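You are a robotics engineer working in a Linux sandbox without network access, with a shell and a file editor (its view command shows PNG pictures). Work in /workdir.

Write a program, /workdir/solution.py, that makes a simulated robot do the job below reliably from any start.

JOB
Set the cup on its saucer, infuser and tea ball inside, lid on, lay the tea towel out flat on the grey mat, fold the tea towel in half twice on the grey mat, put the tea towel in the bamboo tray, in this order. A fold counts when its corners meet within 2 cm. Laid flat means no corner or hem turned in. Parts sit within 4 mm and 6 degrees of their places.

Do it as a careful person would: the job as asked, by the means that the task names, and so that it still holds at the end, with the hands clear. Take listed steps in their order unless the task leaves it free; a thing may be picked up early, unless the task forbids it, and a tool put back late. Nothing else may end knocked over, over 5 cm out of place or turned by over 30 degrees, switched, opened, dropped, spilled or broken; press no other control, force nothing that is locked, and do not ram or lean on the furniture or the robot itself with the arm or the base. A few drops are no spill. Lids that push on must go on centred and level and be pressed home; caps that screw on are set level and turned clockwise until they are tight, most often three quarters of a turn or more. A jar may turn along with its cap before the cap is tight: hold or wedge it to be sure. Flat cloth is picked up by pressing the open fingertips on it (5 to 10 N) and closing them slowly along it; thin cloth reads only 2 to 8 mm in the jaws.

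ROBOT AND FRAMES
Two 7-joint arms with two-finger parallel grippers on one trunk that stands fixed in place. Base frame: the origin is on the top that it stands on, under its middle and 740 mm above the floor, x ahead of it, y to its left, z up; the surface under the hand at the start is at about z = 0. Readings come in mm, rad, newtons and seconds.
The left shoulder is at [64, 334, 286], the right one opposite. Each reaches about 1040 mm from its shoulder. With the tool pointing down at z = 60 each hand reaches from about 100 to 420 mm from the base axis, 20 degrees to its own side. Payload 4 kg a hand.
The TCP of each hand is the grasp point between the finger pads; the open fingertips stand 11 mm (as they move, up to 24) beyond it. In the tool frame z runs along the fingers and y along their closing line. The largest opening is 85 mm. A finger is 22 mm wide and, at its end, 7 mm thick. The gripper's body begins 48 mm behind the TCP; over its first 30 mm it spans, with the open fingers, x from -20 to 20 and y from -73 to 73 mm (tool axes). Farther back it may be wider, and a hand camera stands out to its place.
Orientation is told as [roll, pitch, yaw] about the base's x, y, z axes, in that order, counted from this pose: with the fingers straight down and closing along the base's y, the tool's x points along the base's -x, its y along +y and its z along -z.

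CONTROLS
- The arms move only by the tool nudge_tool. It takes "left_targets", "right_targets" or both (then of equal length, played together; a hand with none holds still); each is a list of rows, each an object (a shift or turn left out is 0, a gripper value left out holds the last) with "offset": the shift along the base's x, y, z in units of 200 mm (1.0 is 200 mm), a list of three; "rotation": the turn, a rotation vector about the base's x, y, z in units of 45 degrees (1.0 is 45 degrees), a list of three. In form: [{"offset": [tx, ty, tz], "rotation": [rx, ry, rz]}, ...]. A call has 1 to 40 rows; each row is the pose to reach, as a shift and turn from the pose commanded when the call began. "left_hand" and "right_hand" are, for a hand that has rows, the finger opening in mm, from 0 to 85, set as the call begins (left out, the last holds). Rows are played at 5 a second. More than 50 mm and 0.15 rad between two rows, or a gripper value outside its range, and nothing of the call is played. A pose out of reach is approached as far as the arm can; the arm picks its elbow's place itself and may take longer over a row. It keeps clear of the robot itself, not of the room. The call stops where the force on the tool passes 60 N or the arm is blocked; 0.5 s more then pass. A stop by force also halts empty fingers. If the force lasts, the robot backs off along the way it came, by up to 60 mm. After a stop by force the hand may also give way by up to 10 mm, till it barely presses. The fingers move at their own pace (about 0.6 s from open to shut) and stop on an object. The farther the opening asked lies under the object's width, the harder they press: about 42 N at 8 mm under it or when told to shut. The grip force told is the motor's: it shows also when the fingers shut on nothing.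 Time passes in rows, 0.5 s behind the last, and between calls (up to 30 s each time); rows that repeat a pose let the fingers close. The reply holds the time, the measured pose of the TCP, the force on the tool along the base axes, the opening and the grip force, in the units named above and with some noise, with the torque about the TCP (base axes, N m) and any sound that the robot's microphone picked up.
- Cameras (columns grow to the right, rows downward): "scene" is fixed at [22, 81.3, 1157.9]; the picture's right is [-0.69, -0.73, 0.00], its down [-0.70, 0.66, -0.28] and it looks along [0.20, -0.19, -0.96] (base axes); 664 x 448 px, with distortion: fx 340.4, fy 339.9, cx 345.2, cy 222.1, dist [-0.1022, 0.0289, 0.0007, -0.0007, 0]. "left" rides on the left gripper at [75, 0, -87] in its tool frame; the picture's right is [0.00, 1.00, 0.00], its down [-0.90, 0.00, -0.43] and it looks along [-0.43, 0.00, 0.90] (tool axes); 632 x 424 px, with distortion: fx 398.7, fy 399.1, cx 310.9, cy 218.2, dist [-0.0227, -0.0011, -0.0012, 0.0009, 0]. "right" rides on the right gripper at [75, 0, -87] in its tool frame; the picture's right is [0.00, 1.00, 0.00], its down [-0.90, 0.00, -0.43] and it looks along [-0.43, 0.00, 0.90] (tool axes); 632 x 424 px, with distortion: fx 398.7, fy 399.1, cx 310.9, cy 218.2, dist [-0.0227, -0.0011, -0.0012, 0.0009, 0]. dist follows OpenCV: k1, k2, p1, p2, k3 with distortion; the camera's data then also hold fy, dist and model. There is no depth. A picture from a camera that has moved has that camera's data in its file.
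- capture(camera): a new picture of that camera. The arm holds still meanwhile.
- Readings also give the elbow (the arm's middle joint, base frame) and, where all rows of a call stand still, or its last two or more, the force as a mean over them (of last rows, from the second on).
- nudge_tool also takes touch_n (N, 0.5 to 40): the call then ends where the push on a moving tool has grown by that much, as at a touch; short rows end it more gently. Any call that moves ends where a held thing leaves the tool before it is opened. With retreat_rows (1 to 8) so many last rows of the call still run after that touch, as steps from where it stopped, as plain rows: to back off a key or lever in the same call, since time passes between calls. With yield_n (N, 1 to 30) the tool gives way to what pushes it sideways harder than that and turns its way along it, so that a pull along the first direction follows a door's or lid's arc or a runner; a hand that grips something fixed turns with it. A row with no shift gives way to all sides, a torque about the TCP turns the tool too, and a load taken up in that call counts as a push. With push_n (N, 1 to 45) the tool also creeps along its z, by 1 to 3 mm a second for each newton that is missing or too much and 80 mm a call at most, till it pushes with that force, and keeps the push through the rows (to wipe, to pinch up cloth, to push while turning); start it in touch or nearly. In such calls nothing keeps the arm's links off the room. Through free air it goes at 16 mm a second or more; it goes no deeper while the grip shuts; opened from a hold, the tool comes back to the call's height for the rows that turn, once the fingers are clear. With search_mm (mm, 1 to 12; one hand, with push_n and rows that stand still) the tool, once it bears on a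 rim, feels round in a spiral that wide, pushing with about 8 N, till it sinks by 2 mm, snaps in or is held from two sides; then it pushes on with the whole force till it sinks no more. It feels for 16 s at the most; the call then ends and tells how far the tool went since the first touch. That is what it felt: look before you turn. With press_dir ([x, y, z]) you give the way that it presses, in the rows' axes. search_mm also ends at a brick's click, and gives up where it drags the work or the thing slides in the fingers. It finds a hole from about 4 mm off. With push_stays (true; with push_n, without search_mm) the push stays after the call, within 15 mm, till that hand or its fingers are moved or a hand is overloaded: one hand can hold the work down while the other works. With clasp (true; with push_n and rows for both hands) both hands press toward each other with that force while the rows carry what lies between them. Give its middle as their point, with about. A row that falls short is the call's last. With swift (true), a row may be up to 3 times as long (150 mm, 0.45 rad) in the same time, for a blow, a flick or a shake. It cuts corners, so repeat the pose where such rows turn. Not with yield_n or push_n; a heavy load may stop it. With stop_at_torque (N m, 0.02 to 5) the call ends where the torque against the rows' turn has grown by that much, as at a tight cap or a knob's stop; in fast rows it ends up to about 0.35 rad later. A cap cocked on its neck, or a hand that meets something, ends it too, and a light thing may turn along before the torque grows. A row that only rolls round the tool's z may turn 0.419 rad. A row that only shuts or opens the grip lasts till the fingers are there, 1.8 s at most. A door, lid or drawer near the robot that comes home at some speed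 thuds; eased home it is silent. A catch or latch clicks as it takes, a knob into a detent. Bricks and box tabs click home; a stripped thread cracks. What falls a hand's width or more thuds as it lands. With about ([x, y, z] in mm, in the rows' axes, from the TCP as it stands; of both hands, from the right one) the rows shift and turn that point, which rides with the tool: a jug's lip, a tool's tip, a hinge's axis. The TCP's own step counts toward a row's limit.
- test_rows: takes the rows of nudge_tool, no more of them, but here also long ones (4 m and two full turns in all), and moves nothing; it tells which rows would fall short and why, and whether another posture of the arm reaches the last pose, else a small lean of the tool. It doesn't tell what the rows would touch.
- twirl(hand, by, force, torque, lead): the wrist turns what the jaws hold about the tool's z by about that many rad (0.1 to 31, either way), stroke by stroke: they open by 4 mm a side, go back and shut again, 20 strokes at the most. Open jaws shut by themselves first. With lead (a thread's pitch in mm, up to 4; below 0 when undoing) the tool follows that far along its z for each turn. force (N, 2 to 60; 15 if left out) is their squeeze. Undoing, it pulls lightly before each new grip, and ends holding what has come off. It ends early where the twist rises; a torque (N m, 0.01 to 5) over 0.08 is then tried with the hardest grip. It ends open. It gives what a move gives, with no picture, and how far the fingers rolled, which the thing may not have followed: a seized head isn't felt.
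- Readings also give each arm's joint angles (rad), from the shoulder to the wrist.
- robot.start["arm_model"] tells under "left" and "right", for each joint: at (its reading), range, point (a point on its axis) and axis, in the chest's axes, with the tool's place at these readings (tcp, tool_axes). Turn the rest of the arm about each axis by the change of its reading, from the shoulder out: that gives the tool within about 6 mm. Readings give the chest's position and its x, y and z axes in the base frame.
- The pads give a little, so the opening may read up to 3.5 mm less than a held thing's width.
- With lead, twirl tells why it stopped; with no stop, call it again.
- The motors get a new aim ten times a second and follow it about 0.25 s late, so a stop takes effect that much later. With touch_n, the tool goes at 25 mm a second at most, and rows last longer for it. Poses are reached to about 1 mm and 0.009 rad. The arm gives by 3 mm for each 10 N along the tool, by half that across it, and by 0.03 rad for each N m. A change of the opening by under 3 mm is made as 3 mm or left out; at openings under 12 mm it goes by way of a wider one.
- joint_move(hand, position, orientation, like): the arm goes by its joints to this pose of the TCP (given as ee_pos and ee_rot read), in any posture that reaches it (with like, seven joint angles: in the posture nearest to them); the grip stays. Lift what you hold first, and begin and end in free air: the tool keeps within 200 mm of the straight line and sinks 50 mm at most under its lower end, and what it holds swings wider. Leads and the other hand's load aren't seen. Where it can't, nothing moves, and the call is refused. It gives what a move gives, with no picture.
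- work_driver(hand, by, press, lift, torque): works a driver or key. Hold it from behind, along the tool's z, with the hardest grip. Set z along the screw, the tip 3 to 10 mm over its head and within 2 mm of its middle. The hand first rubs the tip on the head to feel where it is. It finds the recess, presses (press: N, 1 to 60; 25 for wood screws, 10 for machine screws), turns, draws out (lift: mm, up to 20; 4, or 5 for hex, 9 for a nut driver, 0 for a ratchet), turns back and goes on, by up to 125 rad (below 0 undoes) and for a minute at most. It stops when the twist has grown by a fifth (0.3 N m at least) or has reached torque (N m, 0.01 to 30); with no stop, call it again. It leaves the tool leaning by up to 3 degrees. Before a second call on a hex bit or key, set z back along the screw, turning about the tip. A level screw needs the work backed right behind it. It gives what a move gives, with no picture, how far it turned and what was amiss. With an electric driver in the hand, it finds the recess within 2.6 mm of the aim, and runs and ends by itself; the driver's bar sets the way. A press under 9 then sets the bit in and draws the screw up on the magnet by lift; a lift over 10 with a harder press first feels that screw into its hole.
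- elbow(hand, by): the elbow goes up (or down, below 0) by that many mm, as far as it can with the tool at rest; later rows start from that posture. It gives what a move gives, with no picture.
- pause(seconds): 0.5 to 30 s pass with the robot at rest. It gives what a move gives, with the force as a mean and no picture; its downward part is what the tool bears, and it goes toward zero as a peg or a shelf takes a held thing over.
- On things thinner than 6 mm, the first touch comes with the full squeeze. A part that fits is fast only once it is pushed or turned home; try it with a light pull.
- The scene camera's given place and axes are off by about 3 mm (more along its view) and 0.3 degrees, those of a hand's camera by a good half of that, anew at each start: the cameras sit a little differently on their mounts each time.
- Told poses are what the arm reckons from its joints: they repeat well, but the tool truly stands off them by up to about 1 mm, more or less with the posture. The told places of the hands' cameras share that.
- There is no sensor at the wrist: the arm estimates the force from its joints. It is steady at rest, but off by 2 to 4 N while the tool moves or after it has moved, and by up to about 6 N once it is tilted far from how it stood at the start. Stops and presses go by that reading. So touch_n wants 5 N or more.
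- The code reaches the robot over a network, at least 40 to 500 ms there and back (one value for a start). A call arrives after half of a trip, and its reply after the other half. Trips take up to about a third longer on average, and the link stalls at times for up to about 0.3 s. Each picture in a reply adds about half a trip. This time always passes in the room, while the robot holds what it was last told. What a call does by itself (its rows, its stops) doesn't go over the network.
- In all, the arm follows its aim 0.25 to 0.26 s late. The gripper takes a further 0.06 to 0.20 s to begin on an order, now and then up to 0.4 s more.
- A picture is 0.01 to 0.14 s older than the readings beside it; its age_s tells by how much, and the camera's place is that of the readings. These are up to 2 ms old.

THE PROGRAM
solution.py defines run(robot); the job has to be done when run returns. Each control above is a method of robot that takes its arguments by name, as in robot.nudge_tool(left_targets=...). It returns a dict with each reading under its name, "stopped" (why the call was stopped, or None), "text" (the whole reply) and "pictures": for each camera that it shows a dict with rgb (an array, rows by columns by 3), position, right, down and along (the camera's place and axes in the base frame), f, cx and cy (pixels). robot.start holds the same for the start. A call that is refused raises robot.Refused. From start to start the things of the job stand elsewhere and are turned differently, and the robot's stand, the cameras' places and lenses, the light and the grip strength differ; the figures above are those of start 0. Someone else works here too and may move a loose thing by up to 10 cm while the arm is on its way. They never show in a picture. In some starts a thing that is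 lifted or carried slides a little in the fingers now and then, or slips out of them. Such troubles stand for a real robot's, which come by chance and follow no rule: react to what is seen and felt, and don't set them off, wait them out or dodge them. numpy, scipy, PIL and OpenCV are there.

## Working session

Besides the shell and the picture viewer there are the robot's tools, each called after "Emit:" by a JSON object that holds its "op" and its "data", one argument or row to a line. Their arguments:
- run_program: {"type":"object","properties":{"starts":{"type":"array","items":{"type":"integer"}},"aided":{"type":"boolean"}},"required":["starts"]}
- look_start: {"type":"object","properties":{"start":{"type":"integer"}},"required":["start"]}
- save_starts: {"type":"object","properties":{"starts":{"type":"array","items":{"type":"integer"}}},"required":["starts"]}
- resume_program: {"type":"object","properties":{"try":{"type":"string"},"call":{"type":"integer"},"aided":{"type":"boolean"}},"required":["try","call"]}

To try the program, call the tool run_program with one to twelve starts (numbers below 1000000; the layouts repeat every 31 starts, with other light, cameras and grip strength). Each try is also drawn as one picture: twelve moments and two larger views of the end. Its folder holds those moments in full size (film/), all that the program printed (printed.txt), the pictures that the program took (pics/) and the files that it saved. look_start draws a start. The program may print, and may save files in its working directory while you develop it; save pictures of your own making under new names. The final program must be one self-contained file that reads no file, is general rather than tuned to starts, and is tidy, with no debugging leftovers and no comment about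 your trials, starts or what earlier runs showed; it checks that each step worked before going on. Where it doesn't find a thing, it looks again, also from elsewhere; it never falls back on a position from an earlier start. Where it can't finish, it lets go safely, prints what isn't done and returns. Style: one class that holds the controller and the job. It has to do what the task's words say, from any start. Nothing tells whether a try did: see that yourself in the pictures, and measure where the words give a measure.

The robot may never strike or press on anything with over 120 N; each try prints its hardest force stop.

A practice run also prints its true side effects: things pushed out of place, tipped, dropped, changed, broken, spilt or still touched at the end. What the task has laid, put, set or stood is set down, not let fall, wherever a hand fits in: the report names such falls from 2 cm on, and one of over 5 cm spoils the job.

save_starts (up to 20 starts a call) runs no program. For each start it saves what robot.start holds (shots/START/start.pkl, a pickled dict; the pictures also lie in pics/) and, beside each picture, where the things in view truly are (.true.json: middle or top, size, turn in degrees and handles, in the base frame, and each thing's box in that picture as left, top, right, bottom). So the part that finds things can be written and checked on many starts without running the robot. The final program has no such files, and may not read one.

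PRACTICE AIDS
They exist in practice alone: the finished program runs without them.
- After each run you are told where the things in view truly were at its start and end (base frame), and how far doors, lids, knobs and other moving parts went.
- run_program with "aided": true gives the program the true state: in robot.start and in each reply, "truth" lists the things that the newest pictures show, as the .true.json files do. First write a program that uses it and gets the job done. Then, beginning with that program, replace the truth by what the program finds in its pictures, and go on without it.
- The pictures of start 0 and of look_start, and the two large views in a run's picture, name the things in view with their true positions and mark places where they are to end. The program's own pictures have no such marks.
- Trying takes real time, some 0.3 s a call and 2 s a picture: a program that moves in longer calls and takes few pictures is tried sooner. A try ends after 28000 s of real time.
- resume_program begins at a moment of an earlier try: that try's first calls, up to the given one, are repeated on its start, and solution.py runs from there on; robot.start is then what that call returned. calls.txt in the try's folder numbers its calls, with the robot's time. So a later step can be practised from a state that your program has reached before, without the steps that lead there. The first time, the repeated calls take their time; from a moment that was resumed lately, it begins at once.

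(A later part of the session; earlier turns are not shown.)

```bash
cd /workdir/dev; cat p_see.py p_tea.py
```

```text
    # --------------------------------------------------------------- seeing things

    def likeness(self, tones, hue):
        """How well tones fit a hue, however deep or pale it shows, from 0 to 1."""
        depth = np.hypot(*hue)
        if depth == 0:
            return np.exp(-(tones[..., :2] ** 2).sum(-1) / 0.11 ** 2)
        along, aside = tones[..., :2] @ hue / depth, self.cross(tones, np.array(hue)) / depth
        return np.clip(2 * along / depth - 0.3, 0, 1) * np.exp(-(aside / 0.11) ** 2)

    def find_rectangle(self, pictures, likeness, size, top):
        """The block of that size whose border best fits a likeness of tones, or None."""
        scale, band, votes = 2.5, 12, 0.0
        for picture in pictures:
            tones, seen, origin = self.top_view(picture, "tones", WORK + top * UP, 720, scale)
            votes = votes + seen * (likeness(tones) - 0.5)
        votes = np.clip(votes, -0.5, 0.5).astype(np.float32)
        reach = int((np.hypot(*size) / 2 + band) / scale)
        x, y = np.meshgrid(*[np.arange(-reach, reach + 1) * scale] * 2)

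        def match(yaw):
            beyond = self.outside(self.block([0, 0], yaw, np.array(size) / 2, 14, top), np.stack([x, y, 0 * x], -1))
            kernel = -np.clip(beyond / scale, -1, 1) * (np.abs(beyond) < band)
            _, score, _, place = cv2.minMaxLoc(cv2.filter2D(votes, -1, 2 * kernel / np.abs(kernel).sum(),
                                                            borderType=cv2.BORDER_CONSTANT))
            return score, yaw, place

        yaw = max(map(match, range(0, 90 if size[0] == size[1] else 180, 5)))[1]
        score, yaw, place = max(map(match, yaw + np.arange(-3, 3.1, 0.5)))
        return self.block(origin[:2] + scale * np.array(place), yaw, np.array(size) / 2, 14, top) if score > 0.3 else None

    def find_tray(self, pictures):
        return self.find_rectangle(pictures, lambda tones: self.likeness(tones, BAMBOO), (240, 240), 28)

    def outline_match(self, picture, part, places, blur):
        """How well a part's outlines show in the picture, for each place [x, y, z of its top, tilt].

        The tilt, in radians, is about the picture's right; blur is how far off an edge may be, in mm.
        """
        ways = np.array([self.heading(angle) for angle in np.arange(0, 360, 7.5)])
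        middle, points, normals = places[:, :3].mean(0), [], []
        for radius, height, rounding in part["edges"]:
            ring = radius * ways + (height - part["height"]) * UP
            normal = np.cross(np.cross(UP, ways), picture["position"] - middle - ring)
            normal /= np.linalg.norm(normal, axis=1, keepdims=True)
            points.append(ring + rounding * normal)
            normals.append(np.sign(rounding) * normal)
        points, normals = np.concatenate(points), np.concatenate(normals)
        points = places[:, None, :3] + points + places[:, 3, None, None] * np.cross(picture["right"], points)
        inner, outer = (self.sample(picture["tones"], self.project(picture, points + side * blur * normals))
                        for side in (-1, 1))
        step = (inner - outer) @ np.r_[2 * self.unit(np.array(part["hue"])), part["bright"]]
        seen = self.sample(picture["seen"], self.project(picture, points))
        return (seen * self.likeness(inner, part["hue"]) * np.tanh(np.maximum(step, 0) / 0.4)).mean(1)

    def see_part(self, picture, name, near, reach, loose=False):
        """Where a part of the tea set shows within reach of a place of its foot: (foot, tilt, match).

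        Only a loose part, one in the fingers, may be tilted.
        """
        part = PARTS[name]
        x, y = (axis.ravel() for axis in np.meshgrid(*[np.arange(-reach, reach + 1, 2 + reach / 150)] * 2))
        places = np.r_[near + part["height"] * UP, 0] + np.c_[x, y, 0 * x, 0 * x]
        chunks = np.array_split(places, 1 + len(places) // 2000)
        best = places[np.argmax(np.concatenate([self.outline_match(picture, part, chunk, 2.2) for chunk in chunks]))]
        ray = best[:3] - picture["position"]
        pixel = np.linalg.norm(ray) / picture["f"]
        places = best + self.random.normal(size=(500, 4)) * [1.5, 1.5, 1.5, 0.04 * loose]
        places[:, :3] += self.random.normal(size=(500, 1)) * 4 * self.unit(ray)
        for blur in np.geomspace(2.0, 1.2 * pixel, 9):
            match = self.outline_match(picture, part, places, blur)
            elite = places[np.argsort(match)[-50:]]
            best = elite.mean(0)
            places = best + self.random.normal(size=(300, 50)) @ (elite - best) * 1.15 / np.sqrt(50)
        turned = np.cross(picture["right"], UP) * best[3]
        return best[:3] - part["height"] * (UP + turned), np.degrees(best[3]), match.max()

    def spot_part(self, picture, name, near, reach, least):
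        """The foot of a standing part, if it shows at least that well. A stacked part keeps its height."""
        foot, _, match = self.see_part(picture, name, near, reach)
        if match < least:
            return None
        floor = near[2] if name in self.stacked else 4.0 * (self.outside(self.tea_tray, foot) < 0)
        ray = foot + PARTS[name]["edges"][0][1] * UP - picture["position"]
        return foot + ray * (floor - foot[2]) / ray[2]

    # ---------------------------------------------------------- finding the things

    def survey_table(self):
        """Look over the table, from other places if need be, for the mat and the two trays."""
        pictures = []
        for shift in ELSEWHERE:
            pictures += [self.look(hand, point + shift, *view) for hand, point, *view in VIEWS]
            self.mat = self.find_rectangle(pictures, lambda tones: self.likeness(tones, GREY), (860, 540), 0)
            self.tea_tray = self.find_rectangle(pictures, lambda tones: np.clip(-0.6 - 2 * tones[..., 2], 0, 1), (200, 200), 14)
            self.tray = self.find_tray(pictures)
            if self.mat and self.tea_tray and self.tray:
                return
        raise Trouble("the mat and the trays are not all to be seen")

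    def find_parts(self):
        """Find the saucer and the parts that are not on it yet, looking round the tea tray for as long as one is missing."""
        missing = [name for name in PARTS if name not in self.stacked]
        for shift in (*ELSEWHERE, [200, -200, 0]):
            middle = self.tea_tray["centre"] + [-40, -70, 0] + shift
            picture = self.look("left", middle, 165, 440)
            for name in missing[:]:
                least = 0.2 if name == "saucer" else 0.4
                foot = self.spot_part(picture, name, middle + 4 * UP, 270, least)
                if foot is not None:
                    self.note_place(name, foot)
                    missing.remove(name)
            if not missing:
                return
        raise Trouble(f"the {missing[0]} is not to be seen standing")

    def note_place(self, name, foot):
        """Keep where a part stands; the saucer and what is stacked on it stand together."""
        stack = ["saucer", *self.stacked]
        self.feet[name] = foot
        for other in stack if name in stack else []:
            self.feet[other] = np.r_[foot[:2], self.feet[other][2]]

    # ------------------------------------------------------------------ the tea set

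    def grasp_pose(self, name):
        """The left hand's pose on a part, as upright as reach allows and clear of all else there and at the saucer."""
        part, others, choices = PARTS[name], self.obstacles(name), []
        height, width = part["grip"]
        for yaw, pitch in product(range(120, 226, 15), range(10, 31, 2)):
            lift = (height + 11 * np.sin(np.radians(pitch))) * UP
            poses = [self.make_pose("left", foot + lift, yaw, pitch) for foot in (self.feet[name], self.seat(name))]
            room = min(self.clearance(poses[0], width + 20, [thing for thing in others if thing is not self.tea_tray]),
                       self.clearance(poses[1], width + 20, self.fixtures), 12)
            if all(self.in_reach("left", pose) and self.twist("left", pose) < 320 for pose in poses):
                choices.append((pitch + abs(yaw - 165) / 10 - 2 * room, poses[0]))
        if not choices:
            raise Trouble(f"the {name} is out of reach")
        return min(choices, key=lambda choice: choice[0])[1]

    def seat(self, name):
        """Where a part's foot belongs."""
        base, height, _ = PARTS[name]["seat"]
        return self.feet[base] + height * UP

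    def way_over(self, goal, name, hang):
        """Waypoints that keep the left hand, and a part whose foot hangs that far under it, low but clear."""
        start, others = self.pose("left"), self.obstacles(name)
        path = np.linspace(start, goal, 3 + int(self.gap(start, goal) / 25))
        berth = min(150, *np.hypot(*path[[0, -1], :2].T))
        path[:, :2] *= np.maximum(berth / np.hypot(*path[:, :2].T), 1)[:, None]
        for pose in path:
            under = [thing["top"] for thing in others[len(self.fixtures):]
                     if self.outside(thing, pose[:3]) < PARTS[name]["radius"] + 55]
            pose[2] = max(under, default=0) + hang + 12
        path[-1] = goal
        path[:-1, 2] = np.maximum(path[:-1, 2], path[1:, 2])
        return [self.raised("left", path[0, 2]), *path[1:]]

    def pick_up(self, name):
        """Grip a part, after a last look from just above it. Returns its foot's place from the fingertips."""
        part = PARTS[name]
        height, width = part["grip"]
        for _ in range(4):
            grasp, expected = self.grasp_pose(name), self.feet[name]
            hover = self.shifted(grasp, (part["height"] + 28 - height) * UP)
            travel = max(145, hover[2]) * UP
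            self.go({"left": [self.raised("left", travel[2]), self.shifted(hover, travel - hover[2] * UP), hover]},
                    opening=width + 20)
            foot = self.spot_part(self.capture("left"), name, expected, 30, 0.25)
            if foot is None:
                self.find_parts()
                continue
            self.feet[name] = foot
            if self.gap(foot, expected) > 10:
                continue
            grasp, hover = (self.shifted(pose, foot - expected) for pose in (grasp, hover))
            self.go({"left": self.shifted(hover, -15 * UP)}, rigid=True)
            self.move({"left": grasp}, step=8, rigid=True, touch_n=6)
            if self.pose("left")[2] < grasp[2] + 3:
                self.grip(["left"], 0, hold=1)
                if abs(self.width("left") - width) < 4.5:
                    self.holding.add("left")
                    return foot - self.pose("left")[:3]
            self.release(name)
        raise Trouble(f"the {name} cannot be gripped")

    def release(self, name):
        self.grip(["left"], PARTS[name]["grip"][1] + 18)
        self.holding.discard("left")
        self.move({"left": self.shifted(self.pose("left"), 45 * UP)})

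    def line_up(self, name, offset):
        """See the held part and its base in one picture; returns the hand's pose that seats it, and the new offset."""
        base, height, _ = PARTS[name]["seat"]
        if abs(self.width("left") - PARTS[name]["grip"][1]) > 5:
            raise Trouble(f"the {name} slipped out")
        picture, pose = self.capture("left"), self.pose("left")
        target, _, match = self.see_part(picture, base, self.feet[base], 25)
        if match < 0.1:
            raise Trouble(f"the {base} is not where it was")
        foot, tilt, match = self.see_part(picture, name, pose[:3] + offset, 10, name in ("cup", "infuser"))
        if match < 0.12:
            raise Trouble(f"the {name} sits badly in the fingers")
        self.note_place(base, np.r_[target[:2], self.feet[base][2]])
        offset = Rotation.from_rotvec(-tilt * picture["right"], degrees=True).apply(foot - pose[:3])
        return np.r_[target + height * UP - offset, pose[3], pose[4] + tilt, pose[5]], offset

    def set_down(self, name, offset):
        """Carry the held part over its base and lower it until it is felt to sit; after a miss, aim beside."""
        base, height, slack = PARTS[name]["seat"]
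        rise = PARTS[base]["height"] - height
        seated = np.r_[self.seat(name) - offset, self.pose("left")[3:]]
        self.go({"left": self.way_over(self.shifted(seated, (rise + 26) * UP), name, -offset[2])}, step=28, rigid=True)
        for attempt in range(8):
            seated, offset = self.line_up(name, offset)
            aim = self.shifted(seated, min(attempt // 2, 1.5) * self.heading(137.5 * attempt))
            self.go({"left": [self.shifted(aim, (rise + above) * UP) for above in (20, 7)]}, step=15, rigid=True)
            if slack is None:
                # The fingers do not fit into the infuser: they stop at its rim.
                self.move({"left": self.shifted(aim, (rise - PARTS[name]["grip"][0]) * UP)}, step=4, rigid=True, touch_n=5)
                return self.release(name)
            self.move({"left": self.shifted(aim, -5 * UP)}, step=4, rigid=True, touch_n=5)
            if self.pose("left")[2] < seated[2] + slack:
                return self.release(name)
            self.go({"left": self.shifted(self.pose("left"), (seated[2] + rise + 26 - self.pose("left")[2]) * UP)},
                    step=10, rigid=True)
        raise Trouble(f"the {name} does not go onto the {base}")

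    def put_back(self, name, offset):
        """Stand a part that is still in the fingers where it was picked up."""
        if self.width("left") > PARTS[name]["grip"][1] - 8:
            back = np.r_[self.feet[name] - offset, self.pose("left")[3:]]
            self.move({"left": self.way_over(self.shifted(back, 20 * UP), name, -offset[2])}, step=28)
            self.move({"left": self.shifted(back, -6 * UP)}, step=4, touch_n=5)
        self.release(name)

    def sits_right(self, name):
        """Look from above whether a part is in its place."""
        seat = self.seat(name)
        picture = self.look("left", seat * [1, 1, 0] + 70 * UP, 165, 240)
        saucer = self.spot_part(picture, "saucer", self.feet["saucer"], 110, 0.15)
        if saucer is None:
            return False
        self.note_place("saucer", saucer)
        foot, _, match = self.see_part(picture, name, self.seat(name), 12)
        play = 15 if name == "ball" else 5
        return match > 0.25 and self.gap(foot, saucer) < play and abs(foot[2] - seat[2]) < play + 4

    def add_part(self, name):
        """Put a part of the tea set in its place, in a few tries."""
        for _ in range(4):
            offset = self.pick_up(name)
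            try:
                self.set_down(name, offset)
                if self.sits_right(name):
                    self.feet[name] = self.seat(name)
                    self.stacked.append(name)
                    return
                self.note(f"the {name} is not in its place")
            except Trouble as trouble:
                self.note(trouble)
                self.put_back(name, offset)
            self.find_parts()
        raise Trouble(f"the {name} cannot be put in its place")
```

```bash
cd /workdir/dev; cat p_clothvis.py; sed -n 1,260p p_cloth.py
```

```text
    # ---------------------------------------------------------- seeing the towel

    def see_towel(self, picture, around, height=2.0):
        """Outline and corners of the towel in a picture, or None."""
        image, seen, origin = self.top_view(picture, "rgb", [around[0], around[1], height], 400)
        image = cv2.GaussianBlur(image.astype(np.float32), (0, 0), 0.8)
        hue = (np.log((image[..., 2] + 10) / (image[..., 0] + 10)) - picture["grey"] @ [-1, 1, 0]) * seen
        if (hue > 0.5).sum() < 400:
            return None
        blue = np.clip((hue - np.median(hue[hue > 0.5]) + 0.5) / 0.4, 0, 1) * seen
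        mask = cv2.morphologyEx((blue > 0.35).astype(np.uint8), cv2.MORPH_OPEN, np.ones((3, 3)))
        mask = cv2.morphologyEx(mask, cv2.MORPH_CLOSE, cv2.getStructuringElement(cv2.MORPH_ELLIPSE, (15, 15)))
        ring = max(cv2.findContours(mask, cv2.RETR_EXTERNAL, cv2.CHAIN_APPROX_NONE)[0], key=cv2.contourArea)
        area = cv2.contourArea(ring, True)
        if abs(area) < 600:
            return None
        ring = ring[::int(np.sign(area)), 0].astype(float)
        ring = np.r_[ring, ring[:1]]
        walked = np.r_[0, np.cumsum(np.linalg.norm(np.diff(ring, axis=0), axis=1))]
        ring = np.stack([np.interp(np.arange(walked[-1]), walked, ring[:, k]) for k in (0, 1)], 1)
        clear = self.sample(cv2.erode(seen.astype(np.uint8), np.ones((9, 9))), ring[None])[0] > 0
        towel = {"outline": np.c_[ring + origin[:2], np.zeros(len(ring))], "area": abs(area), "whole": clear.all(),
                 "blue": blue, "origin": origin}
        towel["centre"] = towel["outline"].mean(0)
        towel["tips"] = [self.describe_tip(towel, index) for index in self.tip_indices(towel["outline"]) if clear[index]]
        return towel

    def frame(self, towel):
        """The least rectangle round the towel: middle, axes (across and along the site) and size along them."""
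        middle, size, turn = cv2.minAreaRect(towel["outline"][:, :2].astype(np.float32))
        quarters = round((self.azimuth(self.across) - turn) / 90)
        across = self.heading(turn + 90 * quarters)
        return np.r_[middle, 0.0], across, np.cross(UP, across), np.roll(size, quarters)

    def corners(self, towel):
        """Where the middle parts of the towel's four sides would meet, anticlockwise from the near left."""
        middle, across, along, size = self.frame(towel)
        points = np.stack([(towel["outline"] - middle) @ axis for axis in (across, along)], 1)
        lines = []
        for axis, side in ((0, -1), (1, -1), (0, 1), (1, 1)):
            part = points[(side * points[:, axis] > 0) & (np.abs(points[:, 1 - axis]) < 0.36 * size[1 - axis])]
            slope, offset = np.polyfit(part[:, 1 - axis], part[:, axis], 1)
            lines.append([*np.roll([1, -slope], axis), -offset])
        meets = np.cross(lines, np.roll(lines, -1, 0))
        return middle + meets[:, :2] / meets[:, 2:] @ [across, along]

    def tip_indices(self, outline):
        """Where an anticlockwise outline, one point a mm, comes to a point."""
        ahead, behind = np.roll(outline, -20, 0) - outline, np.roll(outline, 20, 0) - outline
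        angle = np.degrees(np.arctan2(self.cross(ahead, behind), (ahead * behind).sum(1))) % 360
        sharpest = np.min([np.roll(angle, k) for k in range(-10, 11)], 0)
        return np.flatnonzero((angle < 145) & (angle == sharpest))

    def describe_tip(self, towel, index):
        """A point of the outline, with a score for how well the stripes there fit a corner of the towel.

        "odds" are the log odds that it is a corner, from that score, its sharpness and how far it stands out.
        """
        outline = towel["outline"]
        sides = [self.unit(outline[(index + 20 * way) % len(outline)] - outline[index]) for way in (1, -1)]
        tip = {"index": index, "point": outline[index], "sides": sides, "score": 0.0}
        bluntness = max(np.degrees(np.arccos(sides[0] @ sides[1])) - 92, 0)
        a, b = np.meshgrid(np.arange(2.0, 46), np.arange(2.0, 42))
        stripes = np.maximum(np.clip(4.0 - np.abs(a + 0.5 - STRIPE * LONG), 0, 2),
                             np.clip(3.6 - np.abs(b + 0.5 - STRIPE * SHORT), 0, 2))
        for span in (22, 42):
            hems = []
            for way in (1, -1):
                points = outline[(index + way * np.arange(4, span)) % len(outline)]
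                middle = points.mean(0)
                along = np.linalg.svd(points - middle, full_matrices=False)[2][0]
                hems.append((middle, along * np.sign(along @ (middle - outline[index])),
                             np.abs(self.cross(points - middle, along)).max()))
            (first, ahead, bow), (second, behind, other_bow) = hems
            if self.cross(ahead, behind) < 0.88 or max(bow, other_bow) > 2.5:
                continue
            point = first + ahead * self.cross(second - first, behind) / self.cross(ahead, behind)
            if self.gap(point, outline[index]) > 6:
                continue
            for long, short in ((ahead, behind), (behind, ahead)):
                places = point - towel["origin"] + a[..., None] * long + b[..., None] * short
                white = 1 - self.sample(towel["blue"], places)
                score = np.corrcoef(white.ravel(), stripes.ravel())[0, 1] if white.std() > 0.01 else 0.0
                if score > tip["score"]:
                    tip.update(point=point, sides=[ahead, behind], score=score)
        tip["odds"] = (8 * max(tip["score"] - 0.45, 0) - 0.05 * bluntness
                       + 0.009 * self.gap(tip["point"], towel["centre"]) - 1)
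        return tip

    # ------------------------------------------------------- looking at the towel

    def site_point(self, across, along, height=0.0):
        """A point given from the middle of the towel's site; across leads from the left hand to the right."""
        return self.site + across * self.across + along * self.along + height * UP

    def look_at_towel(self, hand, point, yaw, distance, height=2.0):
        return self.see_towel(self.look(hand, point, yaw, distance, -20 if hand == "left" else -12), point, height)

    def survey_towel(self, point, distance=570, height=2.0):
        """Look at the towel where it should lie, and search for it if it does not show there whole."""
        towel = self.look_at_towel("left", point, self.azimuth(self.across) + 180, distance, height)
        return towel if towel and towel["whole"] else self.search_towel(height)

    def search_towel(self, height=2.0):
        """Look for the towel with the right hand, wherever the overhead camera or the last look suggests."""
        self.move({hand: self.retire(hand) for hand in HANDS})
        around = self.site_point(250, -120)
        towel = self.see_towel(self.capture("scene"), around)
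        for yaw in (180, 135, 225):
            around = towel["centre"] if towel else around
            towel = self.look_at_towel("right", around, yaw, 530, height) or towel
            if towel and towel["whole"]:
                break
        if not towel:
            raise Trouble("the towel is not to be seen")
        return towel

    # --------------------------------------------------------- pinching the towel

    def table_pose(self, hand, point, yaw, pitch):
        """The pose that sets both fingertips on the table about the point."""
        return self.make_pose(hand, point * [1, 1, 0] + 11 * np.sin(np.radians(abs(pitch))) * UP, yaw, pitch)

    def pinch_poses(self, hand, point, closing, opening=PINCH):
        """The table poses that close along that line, in reach and clear of all else."""
        poses = []
        for side in (90, -90):
            for pitch in sorted(range(-36, 37, 3), key=abs):
                pose = self.table_pose(hand, point, self.azimuth(closing) + side, pitch)
                if (25 < self.twist(hand, pose) < 335 and self.in_reach(hand, pose)
                        and self.clearance(pose, opening, self.obstacles()) > 1):
                    poses.append(pose)
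                    break
        return poses

    def tip_pinches(self, hand, tip, hem=None):
        """Ways to pinch a tip, as (cost, pose); best is to close square to a hem that leaves it in that direction."""
        middle = self.unit(tip["sides"][0] + tip["sides"][1])
        grips = [(40, tip["point"] + 22 * middle, middle), (90, tip["point"] + 20 * middle, np.cross(UP, middle))]
        if tip["score"] > SURE or hem is not None and tip["sides"][0] @ tip["sides"][1] < 0.3:
            for edge in tip["sides"]:
                inward = self.unit(middle - (middle @ edge) * edge)
                grips.append((0 if hem is None or edge @ hem > 0.7 else 70, tip["point"] + 14 * edge + 16 * inward, inward))
        return [(cost + 3 * abs(pose[4]), pose)
                for cost, point, closing in grips for pose in self.pinch_poses(hand, point, closing)]

    def strain(self, hand, yaw, points):
        """A cost for how near the wrist comes to its stops at those points, and the hand to other things at the last."""
        worst = max(abs(yaw - self.bearing(hand, point) - 180) for point in points)
        room = self.clearance(np.r_[points[-1], yaw, 0, 0], PINCH, self.obstacles())
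        return 0.3 * worst + 3 * max(0, worst - 140) + 2 * max(0, -room)

    def pinch(self, poses, opening=PINCH):
        """Press the open fingertips on the cloth and shut them; any other free hand makes way."""
        for hand in set(HANDS) - set(poses) - self.holding:
            if self.gap(self.pose(hand), self.rest_pose(hand)) > 20:
                self.go({hand: self.retire(hand)})
        self.go({hand: self.shifted(pose, 150 * UP) for hand, pose in poses.items()}, opening=opening)
        for hand in poses:
            self.straighten(hand)
        self.go({hand: self.shifted(pose, 12 * UP) for hand, pose in poses.items()})
        for hand, pose in poses.items():
            self.holding.add(hand)
            self.move({hand: self.shifted(pose, -10 * UP)}, step=5, rigid=True, touch_n=6)
            self.grip([hand], 0, hold=1, push_n=8)
            self.check_hold()

    def check_hold(self):
        if not all(0.7 < self.width(hand) < 25 for hand in self.holding):
            raise Trouble("the towel is not in the fingers")

    def carry(self, paths, **options):
        """A move with the towel in the fingers."""
        self.go(paths, **options)
        self.check_hold()

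    def let_go(self, hands, opening=PINCH):
        self.grip(hands, opening)
        self.holding -= set(hands)
        self.move({hand: self.shifted(self.pose(hand), -60 * self.fingers(self.pose(hand))) for hand in hands})

    def put_down_towel(self):
        """Lower whatever still hangs in the fingers onto the site and let go."""
        for hand in sorted(self.holding, key=self.width):
            pose = self.pose(hand)
            if self.holding == {hand} and self.width(hand) > 0.7 and pose[2] > 30:
                side = -1 if hand == "left" else 1
                course = self.site_point(60 * side, 120, max(pose[2], 130)), self.site_point(90 * side, -60, 12)
                if self.move({hand: [np.r_[point, pose[3], 0, 0] for point in course]}) == "fell short":
                    self.straighten(hand)
                    self.move({hand: np.r_[course[1], pose[3], 0, 0]})
            self.let_go([hand])
            self.move({hand: self.retire(hand)})

    # -------------------------------------------------------- spreading the towel

    def pair_path(self, stations):
        """Waypoints for both hands from pairs of points; each hand turns with the line between the two."""
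        poses = {hand: self.pose(hand) for hand in HANDS}
        start = self.azimuth(poses["right"] - poses["left"])
        paths = {hand: [] for hand in HANDS}
        for points in stations:
            turn = self.wrapped(self.azimuth(points[1] - points[0]) - start)
            for hand, point in zip(HANDS, points):
                pose = self.eased(hand, np.r_[point, poses[hand][3] + turn, 0.0, 0.0])
                paths[hand].append(self.cleared(hand, pose, PINCH))
        return paths

    @staticmethod
    def station(middle, direction, width):
        return middle - width / 2 * direction, middle + width / 2 * direction

    def pair_station(self):
        left, right = self.pose("left")[:3], self.pose("right")[:3]
        return (left + right) / 2, self.unit((right - left) * [1, 1, 0]), self.gap(left, right)

    def carry_pair(self, middle, direction):
        """Lift what both hands hold and bring it to hang there."""
        start, first, width = self.pair_station()
        turn = self.wrapped(self.azimuth(direction) - self.azimuth(first))
        start[2] = max(start[2], 200)
        self.carry(self.pair_path([
            self.station(start + (middle - start) * share, self.heading(self.azimuth(first) + turn * share), width - 6)
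            for share in np.linspace(0, 1, 2 + int(abs(turn) / 30))]))

    def pull_taut(self):
        """Move the hands apart until the cloth between them pulls; returns their distance."""
        middle, direction, _ = self.pair_station()
        self.move(self.pair_path([self.station(middle, direction, np.hypot(LONG, SHORT))]), step=4.5, touch_n=5)
        self.check_hold()
        return self.pair_station()[2]

    def hem_course(self):
        """The places that the middle of a held short hem passes as the towel is laid.

        The towel is drawn over the table's edge first, so that its far hem trails.
        """
        return [self.site_point(0, along, height)
                for along, height in ((150, 380), (270, 365), (270, 325), (150, 290), (-102, 35), (-140, 20))]

    def hem_stations(self, hand):
        """The points that this hand passes as it lays the towel by a short hem."""
        return [self.station(place, self.across, SHORT - 30)[HANDS.index(hand)] for place in self.hem_course()]

    def lay_by_hem(self, width):
        """Draw the towel, hanging by a short hem, down onto its site; the opened fingers sweep that hem outward."""
        self.go(self.pair_path([self.station(place, self.across, width - 10) for place in self.hem_course()[1:]]), step=38)
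        self.grip(HANDS, PINCH)
        self.holding.clear()
        self.move({hand: [self.shifted(self.pose(hand), -ahead * self.along - 10 * UP) for ahead in (10, 52)]
                   for hand in HANDS}, step=18)

    def lay_for_next_corner(self, width):
        """Draw the towel, hanging by a diagonal or a long hem, down so that a free corner trails onto the site."""
        if width > LONG:
            turn, course = 0, ((-165, 240, 290, 10), (-160, 170, 215, 10), (-135, -20, 100, 15), (-115, -130, 8, 45))
        else:
            turn, course = -35, ((125, 213, 330, 10), (50, 105, 235, 10), (-89, -93, 35, 10), (-115, -130, 8, 10))
        direction = self.heading(self.azimuth(self.across) + turn)
        self.carry(self.pair_path([(self.site_point(*left), self.site_point(*left) + (width - slack) * direction)
                                   for *left, slack in course]))

    def stretch_and_lay(self):
        """Stretch what both hands hold and lay the towel by it, once it is a short hem.

        Until then the right hand moves on from corner to corner, while the left one keeps its hold.
        """
        for _ in range(4):
            self.carry_pair(self.hem_course()[0], self.across)
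            width = self.pull_taut()
            if width < SHORT:
                return self.lay_by_hem(width)
            self.lay_for_next_corner(width)
            self.let_go(["right"])
            self.pinch({"right": self.second_corner("right")})
        raise Trouble("no short hem comes to hand")

    def hems(self, towel):
        """The stretches of the outline that may be free short hems, as (doubt, first tip, second tip)."""
        found = []
        for first, second in permutations(towel["tips"], 2):
            reach = second["point"] - first["point"]
            shortfall = SHORT - np.linalg.norm(reach)
            outline = np.roll(towel["outline"], -first["index"], 0)
            stretch = outline[:(second["index"] - first["index"]) % len(outline) + 1] - first["point"]
            bow = np.abs(self.cross(stretch, self.unit(reach))).max()
            doubt = np.logaddexp(0, [-first["odds"], -second["odds"]]).sum() + max(shortfall, bow) / 60
            if -12 < shortfall < 90 and bow < 45 and doubt < 4 * towel["area"] / (LONG * SHORT) - 0.8:
                found.append((doubt, first, second))
        return found

    def best_hem_hold(self, towel):
        """The best poses in which to take a free short hem with both hands, or None."""
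        choices = []
        for doubt, *tips in self.hems(towel):
            for order in (tips, tips[::-1]):
                line = self.unit(order[1]["point"] - order[0]["point"])
                turn = self.wrapped(self.azimuth(self.across) - self.azimuth(line))
                if not -55 < turn < 110:
                    continue
                options = [[(cost + self.strain(hand, pose[3] + turn, self.hem_stations(hand)), pose)
                            for cost, pose in self.tip_pinches(hand, order[k], (1 - 2 * k) * line)]
                           for k, hand in enumerate(HANDS)]
                choices += [(300 * doubt + a + b, {"left": left, "right": right})
                            for a, left in options[0] for b, right in options[1]
                            if self.between_hands((left, right), PINCH) > 40]
        return min(choices, key=lambda choice: choice[0])[1] if choices else None

    def drag_by_corner(self, towel):
        """Hang the towel from its likeliest corner in the right hand and draw it out over the mat."""
        start, end = self.site_point(-120, 130, 480), self.site_point(265, -235, 8)
        choices = []
        for tip in towel["tips"]:
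            turn = self.wrapped(self.azimuth(start - end) - self.azimuth(tip["sides"][0] + tip["sides"][1]))
            merit = 150 * tip["odds"] - 2 * max(0, self.outside(self.mat, tip["point"]) + 20) + self.random.uniform(0, 80)
            for cost, pose in self.tip_pinches("right", tip):
                yaw = self.make_pose("right", (start + end) / 2, pose[3] + turn)[3]
                choices.append((cost + self.strain("right", yaw, (start, end)) - merit, pose, yaw))
        if not choices:
            raise Trouble("no part of the towel is in reach")
        _, pose, yaw = min(choices, key=lambda choice: choice[0])
        self.pinch({"right": pose})
        above = np.r_[(pose[:2] + self.site[:2]) / 2, 440]
        self.carry({"right": [self.raised("right", 200), np.r_[above, (pose[3] + yaw) / 2, 0, 0], np.r_[start, yaw, 0, 0]]})
        self.carry({"right": np.r_[end, yaw, 0, 0]})

    def second_corner(self, hand):
        """A pinch for the free hand: best a corner a short hem away from the held one.

        The left hand, which begins, may also take the far end; the right one takes a corner that trails.
        """
        view = (self.site_point(25, -30), 180, 570) if hand == "left" else (self.site_point(70, 40), 215, 450)
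        towel = self.look_at_towel(hand, *view)
        held, choices = self.pose(OTHER[hand]), []
        for tip in towel["tips"] if towel else []:
            line = (tip["point"] - held[:3]) * (1 if hand == "right" else -1)
            distance = self.gap(tip["point"], held)
            if hand == "left":
                merit = 2 * distance + 300 * (tip["score"] > 0.8 and distance < LONG)
            elif line @ self.along > 120:
                merit = -2 * abs(distance - SHORT + 20)
            else:
                continue
            turn = self.azimuth(self.across) - self.azimuth(line)
            merit += 100 * tip["odds"]
            choices += [(cost + self.strain(hand, pose[3] + turn, self.hem_stations(hand)) - merit, pose)
                        for cost, pose in self.tip_pinches(hand, tip, self.unit(held[:3] - tip["point"]))
                        if distance > 180 and self.between_hands((pose, held), PINCH) > 30]
```

```bash
cd /workdir/dev; sed -n 260,400p p_cloth.py; cat harness.py x1.py; cat x5.py x6.py
```

```text
                        if distance > 180 and self.between_hands((pose, held), PINCH) > 30]
        if not choices:
            raise Trouble("no second corner is in reach")
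        return min(choices, key=lambda choice: choice[0])[1]

    def lies_flat(self, towel, tolerance):
        """Whether the towel lies open on its site, and no corner or hem falls short by more than the tolerance."""
        middle, across, _, size = self.frame(towel)
        offset, outline = middle - self.site, towel["outline"]
        if (np.abs(size - [SHORT, LONG]).max() > 15 or across @ self.across < 0.98
                or abs(offset @ self.across) > 35 or offset @ self.along < -50 or self.outside(self.mat, outline).max() > 0):
            return False
        corners = self.corners(towel)
        sides = self.gap(corners, np.roll(corners, -1, 0))
        border = np.linspace(corners, np.roll(corners, -1, 0), 12, endpoint=False).reshape(-1, 1, 3)
        return (self.gap(border, outline).min(1).max() < tolerance
                and (sides - [SHORT, LONG, SHORT, LONG]).reshape(2, 2).mean(0).min() > -6 - tolerance)

    def spread_towel(self, towel):
        """Lay the towel out flat on its site; returns how it lies.

        It is laid again by a hem for as long as that helps, else it is shaken out from one corner.
        """
        lays, before = 0, 0.0
        for _ in range(ROUNDS):
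            if self.lies_flat(towel, min(5 + 0.7 * lays, 10)):
                return towel
            share = towel["area"] / (LONG * SHORT)
            hold = self.best_hem_hold(towel) if share > min(before + 0.02, 0.9) else None
            lays, before = lays + (share > 0.9), share if hold else 0.0
            try:
                if not hold:
                    self.drag_by_corner(towel)
                self.pinch(hold or {"left": self.second_corner("left")})
                self.stretch_and_lay()
            except Trouble as trouble:
                self.note(trouble)
            self.put_down_towel()
            towel = self.survey_towel(self.site_point(0, 5))
        raise Trouble("the towel does not lie flat")

    # ---------------------------------------------------------- folding the towel

    def check_fold(self, towel, wanted):
        """The folded towel's outline has to fill a rectangle of the wanted size."""
        if not towel or not towel["whole"]:
            raise Trouble("the folded towel is not to be seen")
        size = self.frame(towel)[3]
        if np.abs(size - wanted - 4).max() > 18 or towel["area"] < 0.84 * size.prod():
            raise Trouble("the fold came out crooked")
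        return towel

    def fold_lengthwise(self, towel):
        """Lift the towel by the middles of its short hems and lay the two halves down together."""
        middle, across, along, _ = self.frame(towel)
        corners, poses = self.corners(towel), {}
        for hand, side, hem in zip(HANDS, (1, -1), (corners[2:], corners[:2])):
            point = hem.mean(0) - 12 * side * along - 3 * across
            choices = [pose for pose in self.pinch_poses(hand, point, across) if self.heading(pose[3]) @ along < 0]
            if not choices:
                raise Trouble("the short hems are out of reach")
            poses[hand] = choices[0]
        self.pinch(poses)
        held = {hand: self.pose(hand) * [1, 1, 0, 1, 1, 0] for hand in HANDS}

        def course(*places):
            return {hand: [self.shifted(pose, shift * across + height * UP) for shift, height in places]
                    for hand, pose in held.items()}

        self.carry(course((0, 156), (-106, 151)), step=25, hold=3)
        self.go(course((-86, 132), (-26, 107), (70, 16), (85, 7)), step=25)
        self.let_go(HANDS, 30)
        return self.check_fold(self.survey_towel(middle + 10 * across, 510, 6), (SHORT / 2, LONG))

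    def fold_crosswise(self, strip):
        """Lift the strip by its middle and lay the two halves down together.

        The right hand pinches the closed side and raises a ridge, in which the left hand takes both layers.
        """
        middle, across, along, size = self.frame(strip)
        yaw = self.azimuth(across) + 180
        side = strip["outline"][np.abs((strip["outline"] - middle) @ along) < 20]
        spine = middle + ((side - middle) @ across).max() * across - 3 * along
        right = self.table_pose("right", spine - 8 * across, yaw, 12)
        left = self.make_pose("left", spine - 116 * across + 26 * UP, yaw, -12)
        self.pinch({"right": right})
        self.carry({"right": self.shifted(right, 78 * UP)}, step=20)
        self.go({"left": [self.shifted(left, 170 * UP - 70 * across), self.shifted(left, 55 * UP), left]}, opening=50)
        self.holding.add("left")
        self.grip(["left"], 0, hold=1)
        if self.width("left") < 3.5:
            raise Trouble("the left hand does not hold both layers")
        line = self.site_point((spine - self.site) @ self.across - 62, 0)

        def course(*places):
            """The left hand holds the cloth 26 mm deeper: below the right one at first, behind it at last."""
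            return {"left": [np.r_[line - 57 * self.across + (ahead - 26 * laid) * self.along
                                   + (height - 26 * (1 - laid)) * UP, left[3], -12, 30 * laid]
                             for ahead, height, laid in places],
                    "right": [np.r_[line + 57 * self.across + ahead * self.along + height * UP, right[3], 12, 30 * laid]
                              for ahead, height, laid in places]}

        self.carry(course(((spine - self.site) @ self.along, 184, 0), (-180, 182, 0)), step=30, hold=3)
        self.carry(course((-130, 145, 0), (-20, 130, 0), (70, 80, 0.5), (145, 20, 1), (160, 11, 1)), step=20)
        self.let_go(HANDS, 20)
        return self.check_fold(self.survey_towel(line + 85 * self.along, 340, 10), (SHORT / 2, LONG / 2))

    def put_in_tray(self, stack):
        """Hang the folded towel from the middle of its last fold and draw it over the rim into the tray."""
        middle, across, along, size = self.frame(stack)
        back = stack["outline"][(stack["outline"] - middle) @ along > size[1] / 2 - 25]
        spine = middle + (np.ptp(back @ across) / 2 + (back @ across).min() - middle @ across) * across
        spine += ((back[np.abs((back - spine) @ across) < 15] - middle) @ along).max() * along
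        pose = self.table_pose("right", spine - 10 * along, self.azimuth(across) + 180, 0)
        self.pinch({"right": pose}, 40)
        way = self.heading(self.azimuth(self.along) + (self.tray["yaw"] - self.azimuth(self.along) + 45) % 90 - 45)

        def course(*places):
            return [self.make_pose("right", self.tray["centre"] + ahead * way + height * UP, self.azimuth(way) + 90)
                    for ahead, height in places]

        lifted = [self.shifted(pose, 110 * UP - 50 * along), self.shifted(pose, 215 * UP - 120 * along)]
        self.carry({"right": lifted + course((-220, 215))}, step=30, hold=2)
        self.carry({"right": course((-170, 150), (-60, 125), (35, 50), (75, 25), (75, 14))}, step=20)
        self.let_go(["right"], 26)
        stack = self.look_at_towel("right", self.tray["centre"], self.azimuth(way) + 90, 350, 14)
        if self.outside(self.tray, self.check_fold(stack, (SHORT / 2, LONG / 2))["outline"]).max() > -4:
            raise Trouble("the towel lies on the tray's rim")


import time, os, pickle, traceback
np.set_printoptions(suppress=True, precision=1, linewidth=200)
_LOG = open('log.txt', 'w')
def log(*a): print(*a, file=_LOG, flush=True)
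_Q = np.sqrt(.5)
def UV(p): return np.array([_Q*(p[0]-p[1]), _Q*(p[0]+p[1]), p[2]])
def WW(u, v, z=0): return np.array([_Q*(u+v), _Q*(v-u), z])
class Dev(TeaService):
    def __init__(s, robot):
        s.n = 0; s.tr = robot.start.get('truth'); s.k = 0; s.things = {}; s.T0=time.time()
        s.note_truth(robot.start)
        super().__init__(robot)
        if 'left_ee_pos' not in s.state: s.command('pause', seconds=.5)
    def note_truth(s, r):
        for x in r.get('truth') or []: s.things[x['name']] = x
    def command(s, name, **k):
        t = time.time(); r = super().command(name, **k); s.n += 1; s.note_truth(r)
        if name == 'capture':
            x = s.things.get('tea towel')
            log(f'#{s.n} cap', k['camera'], *([[UV(c).round().astype(int).tolist() for c in x['own_corners']], x['lies_open'], x['top_z']] if x and r.get('truth') else []))
        else:
            ex = [l[:90] for l in r['text'].split('\n') if not l.startswith(('left', 'right', 'chest', 'time'))]
            hs = [h for h in HANDS if h+'_targets' in k or k.get('hand') == h]
            if name in ('joint_move', 'elbow'): ex.append(r[k['hand']+'_joint angles'])
            log(f"#{s.n} t={r.get('time_s')}", name if name!='nudge_tool' else '', *[f"{h[0].upper()}{UV(s.pose(h))} tw{s.twist(h,s.pose(h)):.0f} {s.pose(h)[4:].round()} w{s.width(h)} F{np.array(r[h+'_wrist_force']).round().astype(int)}" +(f" E{UV(r['right_elbow']).round()}" if h=='right' else '') for h in hs], *ex)
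        return r
    def move(s, *a, **k):
        r = super().move(*a, **k)
        if r == 'fell short': log('   FELL SHORT', {h: UV(np.atleast_2d(p)[-1]) for h, p in a[0].items()}, {h: s.state[h+'_joint angles'] for h in a[0]})
        return r
    def see_towel(s, picture, around, *a, **k):
        t = super().see_towel(picture, around, *a, **k); s.k += 1
        if t:
            im, seen, org = s.top_view(picture, "rgb", [t['centre'][0], t['centre'][1], 2], 270)
            im = im[:, :, ::-1].copy(); im[~seen] //= 2
            px = lambda p: tuple((p-org)[:2].round().astype(int).tolist())
            x = s.things.get('tea towel'); cs = np.array(x['own_corners']) if x else np.zeros((0, 3))
            for c in cs: cv2.circle(im, px(c), 6, (0, 0, 255), 1)
            im = im[::-1].copy()
            for tip in t['tips']:
                q = px(tip['point']); q = (q[0], im.shape[0]-1-q[1]); cv2.circle(im, q, 2, (0, 255, 0), -1)
                if tip['odds'] > -1.2: cv2.putText(im, f"{tip['odds']:.1f}", q, 0, .6, (0, 255, 255), 2)
            cv2.imwrite(f'v{s.k:02d}_{s.n}.png', im)
            pickle.dump(dict(picture={k: v for k, v in picture.items() if k != 'tones'}, around=around, cs=cs, open=x and x['lies_open']), open(f'v{s.k:02d}_{s.n}.pkl', 'wb'))
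            log('   seen', s.k, 'whole', t['whole'], 'area %.3f' % (t['area']/LONG/SHORT), [(UV(p['point'])[:2].round().astype(int).tolist(), round(float(p['score']), 2)) for p in t['tips'] if p['score'] > .35])
        return t
    def truth_site(s):
        T = {x['name']: x for x in pickle.load(open('/workdir/dev/truths.pkl', 'rb'))[int(os.getcwd().split('start')[-1]) % 31]}
        s.across = s.heading(-45); s.along = s.heading(45)
        s.mat = s.block(T['grey mat']['top'], 135, (430, 270), 0, 0)
        s.tray = s.block(T['bamboo tray']['centre'], T['bamboo tray']['yaw'], (120, 120), 18, 28)
        c = np.mean([T[n]['centre'] for n in ('tall tea cup', 'tea ball')], 0); sa = np.array(T['wooden saucer']['centre'])
        lo = max(UV(sa)[0]+52, UV(c)[0]+115); hi = UV(s.tray['centre'])[0]-124
        s.site = WW((lo+hi)/2, UV(s.mat['centre'])[1]+270-196); log('site', UV(s.site))
        s.tea_tray = s.block(c, T['tall tea cup']['yaw'], (100, 100), 10, 14); s.feet = {'saucer': sa*[1,1,0], 'lid': np.r_[sa[:2], 79]}
        import json; s.grey = s.grey or {}
    def check_fold(s, t, w):
        if t: f = s.frame(t); log('   fold size', f[3], 'fill %.3f' % (t['area']/f[3].prod()), 'at', UV(f[0]), 'az %.1f' % s.azimuth(f[1]))
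        x = s.things.get('tea towel')
        if x and s.tr: c = np.array(x['own_corners']); d = s.gap(c[:, None], c[None]); log('   TRUE fold', int(w[1]), 'spread', round(d[d < 200].max()), [UV(p).round().astype(int).tolist() for p in c], x['lies_open'])
        return super().check_fold(t, w)
    def lies_flat(s, t, tol):
        r = super().lies_flat(t, tol); x = s.things.get('tea towel')
        if s.state['time_s'] > getattr(s, 'LIMIT', 1e9) and not r: raise Trouble('time')
        if t['area'] > .85*LONG*SHORT:
            f = s.frame(t); c = s.corners(t); true = ''
            if x and s.tr:
                cs = np.array(x['own_corners']); k = [np.argmin(s.gap(cs, p)) for p in c]
                true = ' '.join('%d/%d' % ((p-cs[i])@s.unit(p-f[0]), cs[i][2]) for p, i in zip(c, k))
            log('   FLAT?', r, x and x['lies_open'], 'tol %.1f' % tol, s.gap(c, np.roll(c, -1, 0)).round(), UV(f[0]-s.site)[:2].round(), 'az %.0f' % s.azimuth(f[1]), 'gaps', s.gap(c[:, None], t['outline']).min(1).round(), true)
        return r
    def note(s, t): log('!! trouble', t)
def traced(*names):
    for n in names:
        def wrap(f, n=n):
            def g(s, *a, **k):
                log('>>', n, *[x for x in a if isinstance(x, (str, int, float))]); r = f(s, *a, **k)
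                if isinstance(r, (bool, float, np.floating, np.bool_)): log('<<', n, r)
                return r
            return g
        if hasattr(Dev, n): setattr(Dev, n, wrap(getattr(Dev, n)))
def run(robot):
    s = Dev(robot)
    try: experiment(s)
    except Exception: log(traceback.format_exc()); print('EXC', traceback.format_exc()[-300:])
    log('real', round(time.time()-s.T0))
traced('drag_by_corner','stretch_and_lay','pinch','pull_taut','lay_for_next_corner','lay_by_hem','search_towel','fold_lengthwise','fold_crosswise','put_in_tray','second_corner','best_hem_hold')
def experiment(s):
    s.truth_site(); s.LIMIT=330
    try:
        s.put_in_tray(s.fold_crosswise(s.fold_lengthwise(s.spread_towel(s.search_towel())))); log('DONE'); print('DONE')
    except Trouble as t:
        log('!! end',t); print(t); s.put_down_towel()
def fold_a(s,towel,bias=0):
    middle, across, along, _ = s.frame(towel)
    corners, poses = s.corners(towel), {}
    for hand, side, hem in zip(HANDS, (1, -1), (corners[[0,3]], corners[[1,2]])):
        point = hem.mean(0) + 12 * side * across + bias * along
        poses[hand] = [pose for pose in s.pinch_poses(hand, point, along) if s.heading(pose[3]) @ across < 0][0]
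    s.pinch(poses); print('w',s.width('left'),s.width('right'))
    width=s.pair_station()[2]
    s.carry(s.pair_path([s.station(s.site_point(0,v,z),s.across,width) for v,z in ((0,110),(60,200),(265,190),(265,165))]),step=30,hold=2)
    log(cs(s))
    s.go(s.pair_path([s.station(s.site_point(0,v,z),s.across,width) for v,z in ((150,137),(10,16),(-5,7))]),step=25)
    s.let_go(HANDS,30)
    t=s.survey_towel(s.site_point(0,85),470,6); print(spread3(s),s.frame(t)[3]); return t
def fold_b(s,sheet,lift=90,dist=146,zl=24,lean=35,bias=0,W=50,end=-115,deep=24):
    middle, across, along, size = s.frame(sheet)
    yaw = s.azimuth(along) + 180
    side = sheet["outline"][np.abs((sheet["outline"] - middle) @ across) < 20]
    spine = middle + ((side - middle) @ along).min() * along + bias * across
    right = s.table_pose("right", spine + 8 * along, yaw, -10)
    left = s.make_pose("left", spine + dist * along + zl * UP, yaw, 12)
    s.pinch({"right": right})
    s.carry({"right": s.shifted(right, lift * UP)}, step=20)
    s.go({"left": s.view_pose('left',spine+110*along+50*UP,135+180-40,260,35)},opening=85); s.capture('left')
    s.go({"left": [s.shifted(left, 130 * UP + 70 * along), s.shifted(left, 55 * UP), left]}, opening=W)
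    s.capture('left'); print(cs(s))
    s.holding.add("left")
    s.grip(["left"], 0, hold=1); print('w',s.width('left'),s.width('right'),cs(s)); s.capture('left')
    half=(np.sqrt((dist-8)**2+(lift-zl)**2-deep**2)-3)/2; line=s.site_point(0,(spine-s.site)@s.along+8+half)
    def course(*places):
        return {"left": [np.r_[line + half * s.along + (ahead + deep * laid) * s.across + (height - deep * (1 - laid)) * UP, left[3], 12, lean * roll] for ahead, height, laid, roll in places],
                "right": [np.r_[line - half * s.along + ahead * s.across + height * UP, right[3], -10, lean * roll] for ahead, height, laid, roll in places]}
    s.carry(course(((spine - s.site) @ s.across, 160, 0, 0), (130, 158, 0, .5)), step=30, hold=3); print(cs(s)); s.capture('left')
    s.carry(course((100, 118, 0,.5), (30, 105, 0,.7), (-40, 65, 0.5,1), (end+15, 20, 1,1), (end, 11, 1,1)), step=20); print(cs(s)); s.capture('left')
    s.let_go(HANDS, 20)
    t=s.survey_towel(line + (end+75) * s.across+30*s.along, 340, 10); print(spread3(s),s.frame(t)[3],s.things['tea towel']['top_z']); return t
def experiment(s):
    s.truth_site()
    t=s.survey_towel(s.site_point(0,85),470,6)
    fold_b(s,t,lift=115,dist=118,zl=52,W=45,deep=15)
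def fold_b(s,sheet,lift=90,dist=133,zl=None,pitch=20,lean=35,bias=0,W=75,end=-115,deep=41,span=152,gap=0):
    middle, across, along, size = s.frame(sheet)
    yaw = s.azimuth(along) + 180
    side = sheet["outline"][np.abs((sheet["outline"] - middle) @ across) < 20]
    spine = middle + ((side - middle) @ along).min() * along + bias * across
    right = s.table_pose("right", spine + 8 * along, yaw, -10)
    left = s.table_pose("left", spine + dist * along, yaw, pitch); left[2]+=3 if zl is None else zl
    s.pinch({"right": right})
    s.carry({"right": s.shifted(right, lift * UP)}, step=20)
    s.go({"left": [s.shifted(left, 130 * UP + 70 * along), s.shifted(left, 55 * UP+20*along), left]}, opening=W)
    s.capture('left'); print(cs(s))
    s.holding.add("left")
    s.grip(["left"], gap, hold=1); print('w',s.width('left'),s.width('right'),cs(s)); s.capture('left')
    half=span/2; line=s.site_point(0,(spine-s.site)@s.along+8+half)
    def course(*places):
        return {"left": [np.r_[line + half * s.along + (ahead + deep * laid) * s.across + (height - deep * (1 - laid)) * UP, left[3], 12, lean * roll] for ahead, height, laid, roll in places],
                "right": [np.r_[line - half * s.along + ahead * s.across + height * UP, right[3], -10, lean * roll] for ahead, height, laid, roll in places]}
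    s.carry(course(((spine - s.site) @ s.across, 160, 0, 0), (130, 158, 0, .5)), step=30, hold=3); print(cs(s)); s.capture('left')
    s.carry(course((100, 118, 0,.5), (30, 105, 0,.7), (-40, 65, 0.5,1), (end+15, 20, 1,1), (end, 11, 1,1)), step=20); print(cs(s)); s.capture('left')
    s.let_go(HANDS, 20)
    t=s.survey_towel(line + (end+75) * s.across+30*s.along, 340, 10); print(spread3(s),s.frame(t)[3],s.things['tea towel']['top_z']); return t
def experiment(s):
    s.truth_site(); s.grey={'left':np.zeros(3)}
    p=s.look('left',s.site_point(0,-150),135,470,-20); s.grey={}; p=s.capture('left'); tones,seen,_=s.top_view(p,'tones',s.site_point(0,-120),60,3); s.grey={k:p['grey']+np.median(tones[seen],0) for k in ('left','right','scene')}
    t=s.survey_towel(s.site_point(0,85),470,6)
    fold_b(s,t,**variant([dict()]))
```

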